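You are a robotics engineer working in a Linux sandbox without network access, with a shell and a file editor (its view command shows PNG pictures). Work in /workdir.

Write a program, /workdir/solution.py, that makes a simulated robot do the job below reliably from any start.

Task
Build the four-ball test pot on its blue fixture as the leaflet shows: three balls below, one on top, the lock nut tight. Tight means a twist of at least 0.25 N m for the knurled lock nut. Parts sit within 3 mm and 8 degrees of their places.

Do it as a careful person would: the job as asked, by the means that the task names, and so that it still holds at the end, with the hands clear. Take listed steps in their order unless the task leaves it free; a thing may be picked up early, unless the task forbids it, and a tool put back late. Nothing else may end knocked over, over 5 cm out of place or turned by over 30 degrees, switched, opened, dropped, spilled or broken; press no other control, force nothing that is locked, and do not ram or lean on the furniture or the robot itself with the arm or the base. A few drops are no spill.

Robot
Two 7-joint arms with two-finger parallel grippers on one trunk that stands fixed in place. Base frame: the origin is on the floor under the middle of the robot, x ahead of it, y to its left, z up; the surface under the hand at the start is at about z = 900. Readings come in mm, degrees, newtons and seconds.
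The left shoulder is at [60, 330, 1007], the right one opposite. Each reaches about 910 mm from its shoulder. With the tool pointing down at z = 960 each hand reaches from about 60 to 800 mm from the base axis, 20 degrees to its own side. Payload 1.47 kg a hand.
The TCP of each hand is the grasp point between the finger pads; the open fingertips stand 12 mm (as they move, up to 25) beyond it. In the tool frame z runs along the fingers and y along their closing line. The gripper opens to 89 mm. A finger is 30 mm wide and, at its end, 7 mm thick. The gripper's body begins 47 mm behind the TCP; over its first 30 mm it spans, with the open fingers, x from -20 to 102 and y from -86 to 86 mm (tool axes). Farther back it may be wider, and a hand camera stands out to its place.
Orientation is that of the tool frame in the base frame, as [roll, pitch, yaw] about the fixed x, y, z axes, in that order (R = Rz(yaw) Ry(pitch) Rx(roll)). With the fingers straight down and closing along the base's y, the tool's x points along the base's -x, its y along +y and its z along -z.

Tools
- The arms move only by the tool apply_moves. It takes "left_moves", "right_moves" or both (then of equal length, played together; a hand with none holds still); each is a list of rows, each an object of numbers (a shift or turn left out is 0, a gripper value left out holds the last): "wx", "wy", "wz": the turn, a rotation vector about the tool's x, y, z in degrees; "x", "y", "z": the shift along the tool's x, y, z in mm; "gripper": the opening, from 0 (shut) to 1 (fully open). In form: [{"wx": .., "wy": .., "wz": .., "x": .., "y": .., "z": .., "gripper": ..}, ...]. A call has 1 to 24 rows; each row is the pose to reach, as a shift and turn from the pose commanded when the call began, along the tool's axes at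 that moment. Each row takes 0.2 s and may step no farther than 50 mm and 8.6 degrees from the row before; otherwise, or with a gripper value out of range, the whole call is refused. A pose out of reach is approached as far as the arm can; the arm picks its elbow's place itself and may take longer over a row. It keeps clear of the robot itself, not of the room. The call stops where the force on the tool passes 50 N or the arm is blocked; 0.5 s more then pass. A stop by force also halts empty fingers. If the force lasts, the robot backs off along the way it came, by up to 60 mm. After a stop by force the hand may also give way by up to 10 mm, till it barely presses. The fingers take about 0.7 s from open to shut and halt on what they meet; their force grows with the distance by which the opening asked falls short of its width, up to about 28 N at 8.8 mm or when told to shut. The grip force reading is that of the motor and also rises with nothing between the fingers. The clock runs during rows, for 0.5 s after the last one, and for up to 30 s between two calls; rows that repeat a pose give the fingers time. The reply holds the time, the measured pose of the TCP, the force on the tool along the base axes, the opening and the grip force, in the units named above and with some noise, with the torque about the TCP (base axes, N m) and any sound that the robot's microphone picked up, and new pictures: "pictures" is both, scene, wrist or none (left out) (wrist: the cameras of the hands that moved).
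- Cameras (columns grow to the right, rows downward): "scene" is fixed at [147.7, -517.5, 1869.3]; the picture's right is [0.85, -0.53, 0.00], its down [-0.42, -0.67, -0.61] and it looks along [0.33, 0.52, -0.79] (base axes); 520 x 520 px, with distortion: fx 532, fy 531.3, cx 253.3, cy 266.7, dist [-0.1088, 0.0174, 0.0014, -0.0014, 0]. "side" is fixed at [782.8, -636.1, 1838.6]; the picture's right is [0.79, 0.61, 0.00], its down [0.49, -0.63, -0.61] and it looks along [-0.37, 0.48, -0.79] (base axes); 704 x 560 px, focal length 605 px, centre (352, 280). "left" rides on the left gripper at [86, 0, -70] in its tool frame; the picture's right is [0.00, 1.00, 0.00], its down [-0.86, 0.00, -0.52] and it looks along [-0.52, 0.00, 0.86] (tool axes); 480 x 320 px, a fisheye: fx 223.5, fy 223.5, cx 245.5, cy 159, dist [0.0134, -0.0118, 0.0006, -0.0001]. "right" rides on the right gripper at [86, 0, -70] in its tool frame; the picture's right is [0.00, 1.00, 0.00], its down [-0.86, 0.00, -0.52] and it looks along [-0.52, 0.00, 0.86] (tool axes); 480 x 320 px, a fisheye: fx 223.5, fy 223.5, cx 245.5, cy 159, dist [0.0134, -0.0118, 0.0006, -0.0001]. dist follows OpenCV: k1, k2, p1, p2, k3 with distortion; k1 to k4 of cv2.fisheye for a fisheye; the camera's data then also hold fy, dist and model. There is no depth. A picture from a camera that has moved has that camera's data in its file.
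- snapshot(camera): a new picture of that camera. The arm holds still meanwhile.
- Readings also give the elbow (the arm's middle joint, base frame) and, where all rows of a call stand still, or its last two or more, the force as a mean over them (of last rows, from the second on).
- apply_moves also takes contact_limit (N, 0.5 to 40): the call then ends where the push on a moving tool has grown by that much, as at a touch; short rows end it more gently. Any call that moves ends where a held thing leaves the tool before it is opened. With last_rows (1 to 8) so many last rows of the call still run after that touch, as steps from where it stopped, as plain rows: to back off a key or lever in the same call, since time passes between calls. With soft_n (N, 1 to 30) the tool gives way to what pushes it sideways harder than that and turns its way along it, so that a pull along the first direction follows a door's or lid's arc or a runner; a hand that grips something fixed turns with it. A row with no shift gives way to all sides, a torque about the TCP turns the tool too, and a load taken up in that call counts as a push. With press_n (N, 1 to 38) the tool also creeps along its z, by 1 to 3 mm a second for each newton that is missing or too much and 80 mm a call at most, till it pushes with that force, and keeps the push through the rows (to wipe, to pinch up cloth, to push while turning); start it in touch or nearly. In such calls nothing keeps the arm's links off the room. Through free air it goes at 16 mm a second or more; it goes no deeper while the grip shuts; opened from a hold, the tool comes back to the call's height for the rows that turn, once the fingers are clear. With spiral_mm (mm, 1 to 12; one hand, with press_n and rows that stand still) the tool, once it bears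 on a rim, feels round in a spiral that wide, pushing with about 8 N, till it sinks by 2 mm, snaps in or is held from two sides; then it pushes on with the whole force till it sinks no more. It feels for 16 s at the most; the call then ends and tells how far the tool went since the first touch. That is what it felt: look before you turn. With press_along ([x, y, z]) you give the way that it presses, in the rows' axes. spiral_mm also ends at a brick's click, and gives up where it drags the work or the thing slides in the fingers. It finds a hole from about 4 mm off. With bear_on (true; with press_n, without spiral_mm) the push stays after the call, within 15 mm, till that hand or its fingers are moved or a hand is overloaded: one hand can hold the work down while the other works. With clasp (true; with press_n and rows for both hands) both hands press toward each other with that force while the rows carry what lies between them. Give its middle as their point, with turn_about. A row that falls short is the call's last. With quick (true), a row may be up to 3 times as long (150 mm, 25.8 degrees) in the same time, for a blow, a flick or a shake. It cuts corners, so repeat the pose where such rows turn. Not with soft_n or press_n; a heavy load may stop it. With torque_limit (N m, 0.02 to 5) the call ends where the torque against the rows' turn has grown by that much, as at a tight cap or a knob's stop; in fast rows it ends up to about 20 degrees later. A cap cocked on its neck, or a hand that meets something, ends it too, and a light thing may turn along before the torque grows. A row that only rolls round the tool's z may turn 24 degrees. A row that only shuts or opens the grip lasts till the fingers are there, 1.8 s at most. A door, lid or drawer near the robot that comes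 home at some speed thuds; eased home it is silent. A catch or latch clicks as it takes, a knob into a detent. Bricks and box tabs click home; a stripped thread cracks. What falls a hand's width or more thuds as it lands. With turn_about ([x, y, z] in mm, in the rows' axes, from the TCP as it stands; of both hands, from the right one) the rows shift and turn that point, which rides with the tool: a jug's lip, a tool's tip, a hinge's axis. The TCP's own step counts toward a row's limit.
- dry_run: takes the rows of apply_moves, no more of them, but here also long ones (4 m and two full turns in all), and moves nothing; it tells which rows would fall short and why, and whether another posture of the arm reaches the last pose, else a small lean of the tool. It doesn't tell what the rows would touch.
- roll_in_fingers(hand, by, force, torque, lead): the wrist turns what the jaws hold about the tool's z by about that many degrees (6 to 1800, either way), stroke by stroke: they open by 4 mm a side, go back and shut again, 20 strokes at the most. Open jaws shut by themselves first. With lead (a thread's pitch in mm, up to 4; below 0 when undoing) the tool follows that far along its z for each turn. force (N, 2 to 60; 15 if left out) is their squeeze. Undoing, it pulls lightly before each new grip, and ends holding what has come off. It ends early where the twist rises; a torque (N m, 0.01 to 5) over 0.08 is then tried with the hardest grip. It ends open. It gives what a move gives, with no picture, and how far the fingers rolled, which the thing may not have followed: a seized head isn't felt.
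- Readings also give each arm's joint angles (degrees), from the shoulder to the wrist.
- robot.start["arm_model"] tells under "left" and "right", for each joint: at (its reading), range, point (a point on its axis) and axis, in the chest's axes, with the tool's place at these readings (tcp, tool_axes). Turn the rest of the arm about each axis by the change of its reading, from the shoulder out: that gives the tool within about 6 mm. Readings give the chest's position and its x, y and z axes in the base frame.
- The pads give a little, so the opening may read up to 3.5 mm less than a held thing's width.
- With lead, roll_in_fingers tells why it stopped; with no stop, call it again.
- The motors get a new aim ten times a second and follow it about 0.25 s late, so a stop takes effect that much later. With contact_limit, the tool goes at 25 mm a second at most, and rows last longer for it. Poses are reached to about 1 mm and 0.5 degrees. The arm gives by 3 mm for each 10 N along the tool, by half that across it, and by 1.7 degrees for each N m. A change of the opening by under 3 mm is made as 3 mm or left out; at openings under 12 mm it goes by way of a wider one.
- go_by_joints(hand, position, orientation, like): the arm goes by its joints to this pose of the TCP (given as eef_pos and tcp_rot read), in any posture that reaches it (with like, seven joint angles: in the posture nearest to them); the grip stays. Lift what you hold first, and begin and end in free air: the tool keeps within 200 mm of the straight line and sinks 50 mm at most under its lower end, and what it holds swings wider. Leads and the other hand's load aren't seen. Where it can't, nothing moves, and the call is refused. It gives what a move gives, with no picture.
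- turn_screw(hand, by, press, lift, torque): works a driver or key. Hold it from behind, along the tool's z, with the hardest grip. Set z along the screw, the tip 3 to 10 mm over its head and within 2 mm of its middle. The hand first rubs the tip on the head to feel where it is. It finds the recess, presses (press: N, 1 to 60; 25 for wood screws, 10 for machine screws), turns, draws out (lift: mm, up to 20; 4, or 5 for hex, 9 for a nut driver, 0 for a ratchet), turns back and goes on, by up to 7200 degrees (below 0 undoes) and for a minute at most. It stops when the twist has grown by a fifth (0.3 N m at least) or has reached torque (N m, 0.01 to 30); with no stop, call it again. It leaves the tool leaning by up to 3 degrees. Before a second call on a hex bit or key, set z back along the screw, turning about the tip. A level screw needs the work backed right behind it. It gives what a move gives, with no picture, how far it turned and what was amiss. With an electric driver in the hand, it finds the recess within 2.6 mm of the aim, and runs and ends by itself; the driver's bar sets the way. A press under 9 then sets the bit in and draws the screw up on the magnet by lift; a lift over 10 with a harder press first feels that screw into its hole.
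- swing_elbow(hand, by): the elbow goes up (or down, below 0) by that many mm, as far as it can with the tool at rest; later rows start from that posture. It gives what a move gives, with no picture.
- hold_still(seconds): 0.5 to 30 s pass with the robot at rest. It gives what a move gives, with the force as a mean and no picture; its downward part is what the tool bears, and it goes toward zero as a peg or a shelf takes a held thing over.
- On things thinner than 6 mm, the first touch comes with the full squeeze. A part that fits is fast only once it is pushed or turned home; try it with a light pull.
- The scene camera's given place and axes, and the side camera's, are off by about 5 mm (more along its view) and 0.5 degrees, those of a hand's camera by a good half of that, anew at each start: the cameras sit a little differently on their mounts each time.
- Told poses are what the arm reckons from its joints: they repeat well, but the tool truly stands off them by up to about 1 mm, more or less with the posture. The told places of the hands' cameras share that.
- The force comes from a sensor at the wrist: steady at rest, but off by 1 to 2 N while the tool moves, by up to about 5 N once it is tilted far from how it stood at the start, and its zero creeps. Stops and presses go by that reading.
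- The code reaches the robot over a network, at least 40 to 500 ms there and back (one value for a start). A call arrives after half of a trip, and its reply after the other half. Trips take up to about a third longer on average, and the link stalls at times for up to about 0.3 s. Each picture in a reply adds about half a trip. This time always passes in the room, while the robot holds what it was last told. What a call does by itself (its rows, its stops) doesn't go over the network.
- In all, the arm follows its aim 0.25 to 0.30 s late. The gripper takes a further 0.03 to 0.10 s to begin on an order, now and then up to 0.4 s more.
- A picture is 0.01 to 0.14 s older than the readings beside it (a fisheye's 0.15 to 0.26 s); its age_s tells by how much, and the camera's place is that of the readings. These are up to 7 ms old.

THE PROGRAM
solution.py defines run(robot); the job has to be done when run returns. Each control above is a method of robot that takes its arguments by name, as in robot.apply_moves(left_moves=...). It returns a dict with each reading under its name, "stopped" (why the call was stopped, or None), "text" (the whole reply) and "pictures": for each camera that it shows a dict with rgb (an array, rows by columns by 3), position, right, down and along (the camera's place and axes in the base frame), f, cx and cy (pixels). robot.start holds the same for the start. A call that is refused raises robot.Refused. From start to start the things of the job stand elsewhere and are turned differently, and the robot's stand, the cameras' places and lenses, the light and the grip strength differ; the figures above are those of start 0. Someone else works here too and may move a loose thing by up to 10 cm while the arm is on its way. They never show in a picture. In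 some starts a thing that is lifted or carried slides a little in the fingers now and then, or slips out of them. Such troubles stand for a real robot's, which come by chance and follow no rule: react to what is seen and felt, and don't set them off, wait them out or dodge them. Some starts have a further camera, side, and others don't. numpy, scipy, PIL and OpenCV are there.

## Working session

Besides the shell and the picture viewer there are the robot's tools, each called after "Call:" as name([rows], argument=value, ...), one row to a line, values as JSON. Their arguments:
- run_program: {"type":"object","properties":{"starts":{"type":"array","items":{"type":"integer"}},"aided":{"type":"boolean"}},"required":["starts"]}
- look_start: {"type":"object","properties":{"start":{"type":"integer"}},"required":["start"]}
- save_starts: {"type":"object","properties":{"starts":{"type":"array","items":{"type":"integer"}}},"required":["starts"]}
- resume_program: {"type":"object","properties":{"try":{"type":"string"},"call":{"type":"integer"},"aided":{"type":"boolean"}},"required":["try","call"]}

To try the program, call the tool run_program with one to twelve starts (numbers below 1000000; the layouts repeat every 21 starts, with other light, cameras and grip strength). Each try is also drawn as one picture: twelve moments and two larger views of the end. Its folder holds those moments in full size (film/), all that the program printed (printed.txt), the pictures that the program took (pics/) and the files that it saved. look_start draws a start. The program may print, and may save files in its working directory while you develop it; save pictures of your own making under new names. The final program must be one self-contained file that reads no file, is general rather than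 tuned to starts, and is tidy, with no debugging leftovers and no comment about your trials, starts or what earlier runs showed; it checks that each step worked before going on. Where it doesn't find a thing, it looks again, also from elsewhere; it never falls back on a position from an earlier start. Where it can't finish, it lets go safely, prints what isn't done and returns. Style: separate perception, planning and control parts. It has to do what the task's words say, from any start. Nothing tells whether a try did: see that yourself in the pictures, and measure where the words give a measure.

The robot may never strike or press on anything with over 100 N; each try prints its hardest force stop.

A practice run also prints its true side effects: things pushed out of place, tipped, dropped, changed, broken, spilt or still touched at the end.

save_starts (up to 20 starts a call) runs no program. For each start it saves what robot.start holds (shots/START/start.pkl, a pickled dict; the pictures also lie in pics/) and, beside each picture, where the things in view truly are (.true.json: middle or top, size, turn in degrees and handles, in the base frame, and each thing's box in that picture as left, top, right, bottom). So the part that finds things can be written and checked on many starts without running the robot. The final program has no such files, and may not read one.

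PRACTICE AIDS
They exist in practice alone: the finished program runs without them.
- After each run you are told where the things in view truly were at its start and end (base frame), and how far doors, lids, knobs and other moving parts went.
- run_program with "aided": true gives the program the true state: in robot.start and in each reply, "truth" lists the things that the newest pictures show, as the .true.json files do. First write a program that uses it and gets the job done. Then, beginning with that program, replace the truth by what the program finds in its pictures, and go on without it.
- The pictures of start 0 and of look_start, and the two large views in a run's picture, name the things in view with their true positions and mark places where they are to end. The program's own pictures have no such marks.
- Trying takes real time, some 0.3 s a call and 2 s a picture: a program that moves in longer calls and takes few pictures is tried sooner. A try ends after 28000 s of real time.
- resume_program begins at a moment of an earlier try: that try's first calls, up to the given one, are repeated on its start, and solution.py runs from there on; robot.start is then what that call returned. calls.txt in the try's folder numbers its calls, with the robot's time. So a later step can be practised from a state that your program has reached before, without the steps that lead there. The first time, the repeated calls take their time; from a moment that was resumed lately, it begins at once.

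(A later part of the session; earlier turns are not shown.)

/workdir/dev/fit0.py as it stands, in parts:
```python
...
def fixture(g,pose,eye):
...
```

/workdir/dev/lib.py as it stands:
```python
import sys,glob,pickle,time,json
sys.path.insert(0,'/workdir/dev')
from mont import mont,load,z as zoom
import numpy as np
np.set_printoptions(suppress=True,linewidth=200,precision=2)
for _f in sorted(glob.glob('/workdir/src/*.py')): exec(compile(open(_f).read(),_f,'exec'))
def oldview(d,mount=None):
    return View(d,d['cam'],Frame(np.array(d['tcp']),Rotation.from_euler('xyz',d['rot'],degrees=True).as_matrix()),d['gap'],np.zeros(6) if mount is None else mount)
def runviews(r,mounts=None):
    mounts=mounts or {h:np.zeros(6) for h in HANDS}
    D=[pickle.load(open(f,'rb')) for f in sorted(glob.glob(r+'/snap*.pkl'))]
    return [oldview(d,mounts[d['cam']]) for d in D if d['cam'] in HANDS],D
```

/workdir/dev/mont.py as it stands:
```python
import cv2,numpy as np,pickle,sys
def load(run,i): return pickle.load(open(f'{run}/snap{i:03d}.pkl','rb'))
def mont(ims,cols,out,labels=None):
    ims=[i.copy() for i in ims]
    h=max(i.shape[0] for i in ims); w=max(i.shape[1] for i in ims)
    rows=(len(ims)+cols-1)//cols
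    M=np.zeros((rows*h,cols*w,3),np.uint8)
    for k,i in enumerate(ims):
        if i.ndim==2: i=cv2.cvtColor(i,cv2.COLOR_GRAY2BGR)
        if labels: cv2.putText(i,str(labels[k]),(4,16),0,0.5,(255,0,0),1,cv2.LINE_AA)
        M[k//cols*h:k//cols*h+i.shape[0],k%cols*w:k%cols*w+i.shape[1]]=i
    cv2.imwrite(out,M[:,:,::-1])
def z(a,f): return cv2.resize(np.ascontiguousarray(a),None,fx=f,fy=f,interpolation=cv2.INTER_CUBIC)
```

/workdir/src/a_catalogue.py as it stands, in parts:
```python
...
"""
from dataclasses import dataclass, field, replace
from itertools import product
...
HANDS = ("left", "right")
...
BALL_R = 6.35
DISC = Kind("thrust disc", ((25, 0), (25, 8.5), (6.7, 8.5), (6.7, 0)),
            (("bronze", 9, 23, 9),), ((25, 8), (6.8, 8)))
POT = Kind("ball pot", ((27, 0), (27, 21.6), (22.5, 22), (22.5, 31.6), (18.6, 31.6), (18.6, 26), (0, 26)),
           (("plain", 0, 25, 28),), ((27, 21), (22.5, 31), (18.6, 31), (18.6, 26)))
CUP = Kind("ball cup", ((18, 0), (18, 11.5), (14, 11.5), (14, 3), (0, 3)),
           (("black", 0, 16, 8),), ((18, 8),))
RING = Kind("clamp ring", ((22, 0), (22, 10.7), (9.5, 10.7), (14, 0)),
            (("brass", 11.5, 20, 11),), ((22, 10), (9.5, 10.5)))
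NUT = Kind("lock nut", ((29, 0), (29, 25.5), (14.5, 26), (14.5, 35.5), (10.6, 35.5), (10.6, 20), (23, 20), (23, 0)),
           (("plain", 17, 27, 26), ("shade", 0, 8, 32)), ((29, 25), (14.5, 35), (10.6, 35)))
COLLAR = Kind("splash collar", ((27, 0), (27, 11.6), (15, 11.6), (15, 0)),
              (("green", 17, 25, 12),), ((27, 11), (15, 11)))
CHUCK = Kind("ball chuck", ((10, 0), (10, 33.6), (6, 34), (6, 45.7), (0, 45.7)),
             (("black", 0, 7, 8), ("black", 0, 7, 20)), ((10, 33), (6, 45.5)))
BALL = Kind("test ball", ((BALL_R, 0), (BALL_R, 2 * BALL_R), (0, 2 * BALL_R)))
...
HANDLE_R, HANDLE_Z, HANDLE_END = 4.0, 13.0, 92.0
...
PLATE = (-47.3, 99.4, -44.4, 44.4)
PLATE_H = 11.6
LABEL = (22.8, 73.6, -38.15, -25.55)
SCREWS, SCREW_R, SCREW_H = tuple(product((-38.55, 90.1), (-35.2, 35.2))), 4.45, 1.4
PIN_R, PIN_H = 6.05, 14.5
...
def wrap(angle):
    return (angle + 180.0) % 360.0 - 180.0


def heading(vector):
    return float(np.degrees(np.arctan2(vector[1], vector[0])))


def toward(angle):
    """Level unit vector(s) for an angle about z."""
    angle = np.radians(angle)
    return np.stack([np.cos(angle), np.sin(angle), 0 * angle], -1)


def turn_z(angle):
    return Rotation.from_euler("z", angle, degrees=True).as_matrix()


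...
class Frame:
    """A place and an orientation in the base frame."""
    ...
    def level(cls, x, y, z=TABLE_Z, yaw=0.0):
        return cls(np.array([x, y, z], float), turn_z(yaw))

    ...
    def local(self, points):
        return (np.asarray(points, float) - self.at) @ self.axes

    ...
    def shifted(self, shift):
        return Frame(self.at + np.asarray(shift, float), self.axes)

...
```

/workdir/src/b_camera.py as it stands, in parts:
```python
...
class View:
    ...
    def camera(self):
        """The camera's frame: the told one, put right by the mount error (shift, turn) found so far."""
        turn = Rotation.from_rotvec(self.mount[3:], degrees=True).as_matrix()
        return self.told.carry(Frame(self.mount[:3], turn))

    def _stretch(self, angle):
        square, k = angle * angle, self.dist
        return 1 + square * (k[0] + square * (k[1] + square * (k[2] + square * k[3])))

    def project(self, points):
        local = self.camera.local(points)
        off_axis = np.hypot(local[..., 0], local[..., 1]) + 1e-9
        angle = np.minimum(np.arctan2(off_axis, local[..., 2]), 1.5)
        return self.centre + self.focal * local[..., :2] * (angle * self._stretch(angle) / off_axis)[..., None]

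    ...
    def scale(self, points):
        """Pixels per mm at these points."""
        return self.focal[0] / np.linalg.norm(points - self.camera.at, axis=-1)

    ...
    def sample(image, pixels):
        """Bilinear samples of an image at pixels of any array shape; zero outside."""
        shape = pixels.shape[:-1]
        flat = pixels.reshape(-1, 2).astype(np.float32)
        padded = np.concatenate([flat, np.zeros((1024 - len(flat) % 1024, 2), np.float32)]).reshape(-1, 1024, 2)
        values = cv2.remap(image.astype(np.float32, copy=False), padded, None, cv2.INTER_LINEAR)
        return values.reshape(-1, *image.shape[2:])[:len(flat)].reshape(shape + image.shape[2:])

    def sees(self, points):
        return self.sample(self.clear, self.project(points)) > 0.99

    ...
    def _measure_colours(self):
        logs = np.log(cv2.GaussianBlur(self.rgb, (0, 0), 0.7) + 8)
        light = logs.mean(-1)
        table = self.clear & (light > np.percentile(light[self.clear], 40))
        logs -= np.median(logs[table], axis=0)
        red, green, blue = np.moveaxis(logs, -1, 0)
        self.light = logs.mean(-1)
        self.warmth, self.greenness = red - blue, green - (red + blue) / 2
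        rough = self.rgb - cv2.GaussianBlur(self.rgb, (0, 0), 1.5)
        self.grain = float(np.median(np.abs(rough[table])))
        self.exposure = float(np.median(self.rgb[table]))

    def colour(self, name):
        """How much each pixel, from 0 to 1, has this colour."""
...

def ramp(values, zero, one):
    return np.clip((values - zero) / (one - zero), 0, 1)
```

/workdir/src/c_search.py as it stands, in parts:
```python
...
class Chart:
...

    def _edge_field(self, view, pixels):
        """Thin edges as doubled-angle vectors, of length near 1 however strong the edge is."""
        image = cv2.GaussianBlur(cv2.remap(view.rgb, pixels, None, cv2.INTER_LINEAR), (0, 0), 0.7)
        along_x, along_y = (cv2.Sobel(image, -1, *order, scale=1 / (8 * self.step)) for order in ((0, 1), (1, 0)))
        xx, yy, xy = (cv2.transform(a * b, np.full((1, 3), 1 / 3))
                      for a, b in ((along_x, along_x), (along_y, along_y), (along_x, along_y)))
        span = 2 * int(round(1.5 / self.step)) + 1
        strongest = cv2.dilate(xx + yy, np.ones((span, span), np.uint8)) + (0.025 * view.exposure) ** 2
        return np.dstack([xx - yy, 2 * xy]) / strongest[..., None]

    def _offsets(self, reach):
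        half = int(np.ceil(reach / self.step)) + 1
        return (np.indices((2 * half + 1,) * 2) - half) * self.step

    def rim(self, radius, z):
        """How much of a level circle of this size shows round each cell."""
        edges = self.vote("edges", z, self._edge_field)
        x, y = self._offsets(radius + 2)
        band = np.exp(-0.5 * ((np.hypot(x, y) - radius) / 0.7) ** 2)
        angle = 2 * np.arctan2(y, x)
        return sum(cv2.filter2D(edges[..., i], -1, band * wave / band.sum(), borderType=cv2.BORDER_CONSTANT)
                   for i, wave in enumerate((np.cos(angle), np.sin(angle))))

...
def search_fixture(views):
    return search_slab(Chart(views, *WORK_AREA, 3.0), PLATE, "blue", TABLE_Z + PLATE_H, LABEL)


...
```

```bash
cd /workdir; cat > src/d_fit.py <<'E'

# ======================================================================================
# Perception: fitting shapes to edges
# ======================================================================================

@dataclass
class Edges:
    """Points on a shape's visible edges with their directions; sign is +1 where the left is lighter."""
    points: np.ndarray
    tangents: np.ndarray
    signs: np.ndarray

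    @classmethod
    def circle(cls, centre, radius, count, sign=0):
        angles = np.arange(count) * 360 / count
        return cls(np.array(centre, float) + radius * toward(angles), toward(angles + 90), np.full(count, sign))

    @classmethod
    def line(cls, start, end, count, sign=0):
        start, span = np.array(start, float), np.subtract(end, start)
        points = start + np.linspace(0.1, 0.9, count)[:, None] * span
        return cls(points, np.tile(span / np.linalg.norm(span), (count, 1)), np.full(count, sign))

    @classmethod
    def join(cls, parts):
        return cls(*(np.concatenate([getattr(part, name) for part in parts]) for name in ("points", "tangents", "signs")))

    def only(self, keep):
        return Edges(self.points[keep], self.tangents[keep], self.signs[keep])


def in_solid(kind, points):
    """Which points, in the part's frame, lie inside its material."""
    radius, height = np.hypot(points[..., 0], points[..., 1]), points[..., 2]
    if kind is BALL:
        return np.hypot(radius, height - BALL_R) < BALL_R
    outline = list(kind.outline) + ([(0, 0)] if kind.outline[-1][0] == 0 else [])
    inside = np.zeros(radius.shape, bool)
    for (r0, z0), (r1, z1) in zip(outline, outline[1:] + outline[:1]):
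        if z0 != z1:
            inside ^= ((z0 > height) != (z1 > height)) & (radius < r0 + (height - z0) * (r1 - r0) / (z1 - z0))
    return inside


def sight_lines(points, eye):
    rays = eye - points
    steps = np.geomspace(1.0, 90.0, 36)[:, None]
    return points[:, None] + steps * (rays / np.linalg.norm(rays, axis=1, keepdims=True))[:, None]


def ball_edges(eye):
    centre = np.array([0, 0, BALL_R])
    sight = (eye - centre) / np.linalg.norm(eye - centre)
    first = np.cross(sight, (0.6, 0.8, 0))
    first /= np.linalg.norm(first)
    basis, flat = np.array([first, np.cross(sight, first), sight]), Edges.circle((0, 0, 0), BALL_R, 40)
    return Edges(centre + flat.points @ basis, flat.tangents @ basis, flat.signs)


def part_edges(kind, eye):
    """The edges of a part that show to an eye at this place in the part's frame."""
    if kind is BALL:
        return ball_edges(eye)
    parts = [Edges.circle((0, 0, z), r, int(24 + 2 * r)) for r, z in kind.outline if r > 0]
    for (r0, z0), (r1, z1) in zip(kind.outline, kind.outline[1:]):
        if r0 == r1 and z1 > z0 and np.hypot(*eye[:2]) > r0 + 0.15 * abs(eye[2]):
            for side in (-1, 1):
                foot = r0 * toward(heading(eye) + side * np.degrees(np.arccos(r0 / np.hypot(*eye[:2]))))
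                parts.append(Edges.line(foot + (0, 0, z0), foot + (0, 0, z1), int((z1 - z0) / 2)))
    edges = Edges.join(parts)
    edges = edges.only(~in_solid(kind, sight_lines(edges.points, eye)).any(1))
    if kind is POT:
        across = np.cross((1, 0, 0), eye - (60, 0, HANDLE_Z))
        across *= HANDLE_R / np.linalg.norm(across)
        handle = Edges.join([Edges.line((30, 0, HANDLE_Z) + side, (HANDLE_END, 0, HANDLE_Z) + side, 28)
                             for side in (across, -across)])
        edges = Edges.join([edges, handle.only(~in_solid(kind, sight_lines(handle.points, eye)).any(1))])
    return edges


def fixture_edges(eye):
    def round_box(box):
        ring = [(box[0], box[2]), (box[1], box[2]), (box[1], box[3]), (box[0], box[3])]
        return zip(ring, ring[1:] + ring[:1])

    facing = (eye[1] < PLATE[2], eye[0] > PLATE[1], eye[1] > PLATE[3], eye[0] < PLATE[0])
    parts = [Edges.line((*a, z), (*b, z), 24, -1) for (a, b), z in zip(round_box(PLATE), np.where(facing, 0, PLATE_H))]
    parts += [Edges.line((*a, PLATE_H), (*b, PLATE_H), count, 1) for (a, b), count in zip(round_box(LABEL), (20, 8) * 2)]
    parts += [Edges.circle((*screw, PLATE_H + SCREW_H), SCREW_R, 12, 1) for screw in SCREWS]
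    return Edges.join(parts + [Edges.circle((0, 0, PLATE_H + PIN_H), PIN_R, 20, 1)])


def visible_edges(view, shape, frame, hiders=()):
    """The shape's edges that are in the picture and not behind a hider, a (kind, frame)."""
    eye = view.camera.at
    edges = fixture_edges(frame.local(eye)) if shape is PLATE else part_edges(shape, frame.local(eye))
    edges = edges.only(view.sees(frame.place(edges.points)))
    for kind, place in hiders:
        edges = edges.only(~in_solid(kind, place.local(sight_lines(frame.place(edges.points), eye))).any(1))
    return edges


def in_picture(view, edges, frame):
    """Pixels of the edge points, and unit normals there that point to their left."""
    pixels = view.project(frame.place(edges.points))
    along = view.project(frame.place(edges.points + 0.2 * edges.tangents)) - pixels
    along /= np.linalg.norm(along, axis=-1, keepdims=True) + 1e-9
    return pixels, np.stack([along[..., 1], -along[..., 0]], -1)


def edge_support(view, edges, frame, shifts=np.zeros((1, 3))):
    """For each shift of the frame: the summed evidence, up to 1 a point, of edges in the right direction."""
    _, normals = in_picture(view, edges, frame)
    doubled = np.stack([normals[:, 0] ** 2 - normals[:, 1] ** 2, 2 * normals[:, 0] * normals[:, 1]], -1)
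    found = view.sample(view.edge_field, view.project(frame.place(edges.points) + shifts[:, None]))
    return np.maximum((found * doubled).sum(-1), 0).sum(-1)


def support(views, shape, frame, shifts=np.zeros((1, 3)), hiders=()):
    """The share, from 0 to 1, of the shape's edges that the views bear out; near views count more."""
    total, count = np.zeros(len(shifts)), 4.0
    for view in views:
        edges, weight = visible_edges(view, shape, frame, hiders), view.scale(frame.at) ** 2
        if len(edges.points):
            total += weight * edge_support(view, edges, frame, shifts)
            count += weight * len(edges.points)
    return total / count


def level_shifts(reach, step):
    steps = np.arange(-round(reach / step), round(reach / step) + 1) * step
    return np.array([(x, y, 0) for x in steps for y in steps if np.hypot(x, y) <= reach + 1e-6])


def match_edges(view, edges, frame, window):
    """Pairs each edge point with the steepest step across it, within window pixels."""
    pixels, normals = in_picture(view, edges, frame)
    offsets = np.arange(-window - 1, window + 1.01, 0.25)
    across = pixels[:, None] + offsets[:, None] * normals[:, None]
    sideways = 0.7 * normals[:, None, ::-1] * (1, -1)
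    profile = sum(view.sample(view.rgb, across + side * sideways) for side in (-1, 0, 1)) / 3
    slope = (profile[:, 6:] - profile[:, :-6]) / 1.5
    signs = edges.signs[:, None]
    slope = np.where(signs == 0, np.sqrt((slope ** 2).mean(-1)), signs * slope.mean(-1))
    best, each = np.clip(slope.argmax(1), 1, slope.shape[1] - 2), np.arange(len(pixels))
    before, peak, after = (slope[each, best + k] for k in (-1, 0, 1))
    offset = offsets[best + 3] + 0.25 * np.clip(0.5 * (before - after) / (before - 2 * peak + after - 1e-9), -1, 1)
    good = (peak > 0.025 * view.exposure) & (peak >= before) & (peak >= after)
    return edges.points[good], (pixels + offset[:, None] * normals)[good], normals[good]


def align(views, shape, frame_of, start, slack, windows, hiders=(), mount_of=lambda values: None):
    """Adjusts values, each free by about its slack, till the shape at frame_of(values) lies on the edges."""
    start = values = np.array(start, float)
    for window in windows:
        frame, matches = frame_of(values), []
        for view in views:
            view = view.remounted(mount_of(values))
            edges = visible_edges(view, shape, frame, hiders)
            if len(edges.points):
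                matches.append((view, *match_edges(view, edges, frame, window)))

        def misses(trial):
            place, mount = frame_of(trial), mount_of(trial)
            return np.concatenate([((view.remounted(mount).project(place.place(points)) - pixels) * normals).sum(1)
                                   for view, points, pixels, normals in matches] + [0.5 * (trial - start) / slack])

        values = least_squares(misses, values, loss="soft_l1" if window > 3 else "cauchy", f_scale=0.5, max_nfev=12).x
    return values


def views_of(views, at, count):
    """The views that show this place best."""
    around = np.asarray(at) + 12 * toward(np.arange(0, 360, 45))
    merit = [view.sees(around).mean() ** 2 * view.scale(np.asarray(at)) for view in views]
    return [views[i] for i in np.argsort(merit)[::-1][:count] if merit[i] > 0.1]


def handle_yaw(views, frame):
    """Which way the pot's handle points."""
    yaws, total = np.arange(0.0, 360.0, 2.0), 0
    for view in views:
        each = [Frame(frame.at, turn_z(yaw)) for yaw in yaws]
        across = [np.cross((1, 0, 0), place.local(view.camera.at) - (60, 0, HANDLE_Z)) for place in each]
        scores = []
        for place, side in zip(each, across):
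            side = side * HANDLE_R / np.linalg.norm(side)
            edges = Edges.join([Edges.line((32, 0, HANDLE_Z) + s, (HANDLE_END, 0, HANDLE_Z) + s, 16) for s in (side, -side)])
            scores.append(edge_support(view, edges, place)[0])
        total = total + np.array(scores) * view.scale(frame.at) ** 2
    return float(yaws[np.argmax(ndimage.gaussian_filter1d(total, 1.0, mode="wrap"))])


def fit_upright(views, kind, guess, reach, hiders=()):
    """The frame of an upright part within reach of the guess, and how well the views bear it out."""
    shifts = level_shifts(reach, 0.8)
    frame = guess.shifted(shifts[np.argmax(support(views, kind, guess, shifts, hiders))])
    yaw = handle_yaw(views, frame) if kind is POT else 0.0
    frame_of = lambda v: Frame.level(v[0], v[1], guess.at[2], v[2])
    frame = frame_of(align(views, kind, frame_of, (*frame.at[:2], yaw), np.array([2, 2, 5]), (2.0, 1.5), hiders))
    return frame, float(support(views, kind, frame, hiders=hiders)[0])


def calibrate(views, fixture, mount):
    """One hand's mount error, and the fixture's frame as that arm reckons, from its views of the fixture."""
    frame_of = lambda v: Frame.level(*v[6:])
    start, slack = (*mount, *fixture.at, fixture.yaw), np.array([3, 3, 3, 0.3, 0.3, 0.3, 10, 10, 0.1, 5])
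    values = align(views, PLATE, frame_of, start, slack, (10, 7, 5, 3, 2, 1.5), mount_of=lambda v: v[:6])
    return values[:6], frame_of(values)

E
python3 - <<'E'
s=open('/workdir/src/b_camera.py').read()
s=s.replace('''    def _stretch(self''','''    def remounted(self, mount):
        """This view as it would be with another mount error; None leaves it as it is."""
        if mount is None:
            return self
        view = copy(self)
        view.mount = mount
        return view

    def _stretch(self''')
s=s.replace('''        rough = self.rgb - cv2.GaussianBlur(self.rgb, (0, 0), 1.5)
        self.grain = float(np.median(np.abs(rough[table])))
        self.exposure = float(np.median(self.rgb[table]))
''','''        self.exposure = float(np.median(self.rgb[table]))
        self.edge_field = edge_field(self.rgb, 0.025 * self.exposure, 1)
''')
s=s.replace('''def ramp(''','''def edge_field(image, floor, thinning):
    """Edges as doubled-angle vectors (x is the column), of length near 1 on any crest steeper than floor."""
    image = cv2.GaussianBlur(image, (0, 0), 0.7)
    along_x, along_y = (cv2.Sobel(image, -1, *order, scale=1 / 8) for order in ((1, 0), (0, 1)))
    xx, yy, xy = (cv2.transform(a * b, np.full((1, 3), 1 / 3))
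                  for a, b in ((along_x, along_x), (along_y, along_y), (along_x, along_y)))
    crest = cv2.dilate(xx + yy, np.ones((2 * thinning + 1,) * 2, np.uint8)) + floor ** 2
    return np.dstack([xx - yy, 2 * xy]) / crest[..., None]


def ramp(''')
open('/workdir/src/b_camera.py','w').write(s)
s=open('/workdir/src/c_search.py').read()
a=s.index('    def _edge_field'); b=s.index('    def _offsets')
s=s[:a]+'''    def _edge_field(self, view, pixels):
        image = cv2.remap(view.rgb, pixels, None, cv2.INTER_LINEAR)
        return edge_field(image, 0.025 * view.exposure * self.step, int(round(1.5 / self.step)))

'''+s[b:]
s=s.replace("angle = 2 * np.arctan2(y, x)","angle = 2 * np.arctan2(x, y)")
open('/workdir/src/c_search.py','w').write(s)
s=open('/workdir/src/a_catalogue.py').read()
s=s.replace("from dataclasses","from copy import copy\nfrom dataclasses")
open('/workdir/src/a_catalogue.py','w').write(s)
E
cat > dev/t_cal.py <<'E'
exec(open('/workdir/dev/lib.py').read())
NAMES={'disc':DISC,'pot':POT,'cup':CUP,'ring':RING,'nut':NUT,'collar':COLLAR,'chuck':CHUCK}
crops=[]
for r in sys.argv[1:]:
    M={h:np.zeros(6) for h in HANDS}
    V,D=runviews(r,M); T={}; balls=set()
    for d in D:
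        for t in d['truth']:
            T[t['name'].split()[-1]]=t
            if 'test ball' in t['name']: balls.add(tuple(t['centre']))
    s,F=search_fixture(V)
    for h in HANDS:
        t0=time.time(); vs=views_of([v for v in V if v.hand==h],F.place([26,0,12]),6)
        M[h][:],G=calibrate(vs,F,M[h]); print(r,h,len(vs),M[h],G.at,round(G.yaw,2),support(vs,PLATE,G),round(time.time()-t0,1))
    o=''
    for n,k in NAMES.items():
        c=np.array(T[n]['centre'][:2])
        if n=='pot': c=c-32.5*toward(T[n]['yaw'])[:2]
        vs=views_of(V,[*c,915],4); f,sc=fit_upright(vs,k,Frame.level(*c+[2,-2]),6)
        o+=f" {n} {sc:.2f} {(f.at[:2]-c).round(1)}"+(f" yaw {wrap(f.yaw-T[n]['yaw']):.1f}" if n=='pot' else '')
    print(o)
    for b in sorted(balls):
        vs=views_of(V,b,4)
        for i in range(4):
            if i<len(vs):
                u=vs[i].project(np.array(b)); a=cv2.getRectSubPix(vs[i].rgb,(25,25),tuple(u)); crops.append(zoom(a,3.6).clip(0,255).astype(np.uint8))
            else: crops.append(np.zeros((90,90,3),np.uint8))
mont(crops,16,'v/a.png')
E
python3 dev/t_cal.py runs/007*
```

```text
runs/007_start0 left 5 [ 4.8  -1.16  0.88  0.29  0.23  0.37] [589.27  68.99 900.  ] -90.01 [0.68] 0.2
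runs/007_start0 right 5 [ 3.94  2.12  8.02 -0.06  0.1   0.42] [590.45  68.68 900.03] -90.11 [0.69] 0.1
 disc 0.59 [ 0.1 -1.5] pot 0.36 [-0.7 -1. ] yaw -3.1 cup 0.47 [-0.1 -1.8] ring 0.68 [-0.5 -1.8] nut 0.42 [-0.4 -1.8] collar 0.60 [-0.4 -3.2] chuck 0.44 [-0.5 -2.4]
runs/007_start1 left 5 [-0.23 -0.14  6.1  -0.34 -0.09  0.11] [591.3   22.55 900.  ] -89.91 [0.66] 0.1
runs/007_start1 right 5 [ 1.42 -1.43  0.9   0.1   0.13 -0.31] [591.09  22.64 900.03] -89.81 [0.68] 0.1
 disc 0.61 [0.2 3.4] pot 0.35 [-0.   2.8] yaw 3.3 cup 0.48 [0.9 2.4] ring 0.67 [1.3 3.4] nut 0.44 [0.2 2.8] collar 0.62 [0.8 2.5] chuck 0.58 [1.6 3. ]
runs/007_start2 left 4 [ 4.39 -3.9  -2.18 -0.74  0.02 -0.31] [589.86 -85.41 900.02] -89.94 [0.68] 0.1
runs/007_start2 right 5 [ 2.11 -3.6   0.22 -0.37  0.02 -0.16] [592.87 -80.73 899.99] -90.06 [0.65] 0.2
 disc 0.40 [-0.1 -4.7] pot 0.33 [ 1. -4.] yaw -2.5 cup 0.35 [ 0.2 -4.5] ring 0.44 [-0.  -4.5] nut 0.43 [ 3.1 -1.1] collar 0.46 [ 2.2 -0.8] chuck 0.36 [3. 0.]
runs/007_start3 left 4 [ -1.4  -10.89   0.66  -1.72   0.33   0.45] [595.65 -82.8  900.02] -90.13 [0.6] 0.1
runs/007_start3 right 5 [-0.63  0.23 -2.06 -0.34  0.12  0.09] [591.61 -77.04 899.99] -89.93 [0.67] 0.2
 disc 0.42 [1.4 2.2] pot 0.34 [ 7.1 -0.9] yaw 0.5 cup 0.35 [ 6.7 -2. ] ring 0.59 [1.2 2.2] nut 0.35 [2.1 2.9] collar 0.42 [1.9 2.3] chuck 0.49 [2.3 2.4]
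runs/007_start4 left 2 [-1.82  0.    5.05 -0.09  0.18  0.25] [688.21 -81.39 900.  ] -90.1 [0.68] 0.1
runs/007_start4 right 4 [-2.15 -0.94 -3.21  0.23 -0.19 -0.29] [688.77 -76.78 899.99] -89.76 [0.65] 0.1
 disc 0.44 [-0.9 -2.5] pot 0.37 [-1.  -2.3] yaw -1.6 cup 0.37 [-1.4  2.6] ring 0.53 [-0.5  3.3] nut 0.37 [-0.3  3.7] collar 0.52 [-1.1  0.8] chuck 0.45 [-0.9  2.4]
runs/007_start5 left 5 [-0.16 -0.49 -3.41 -0.33 -0.01  0.08] [642.17 -29.11 900.01] -89.99 [0.7] 0.1
runs/007_start5 right 4 [-3.19  6.57 -2.13  0.76 -0.31  0.18] [639.2  -25.42 900.01] -90.02 [0.68] 0.1
 disc 0.54 [1.8 1.4] pot 0.38 [2.3 1.7] yaw 4.1 cup 0.41 [1.3 1.4] ring 0.61 [-0.3  4.8] nut 0.34 [-0.6  4.1] collar 0.55 [0.7 3.3] chuck 0.42 [-0.4  4.3]
```

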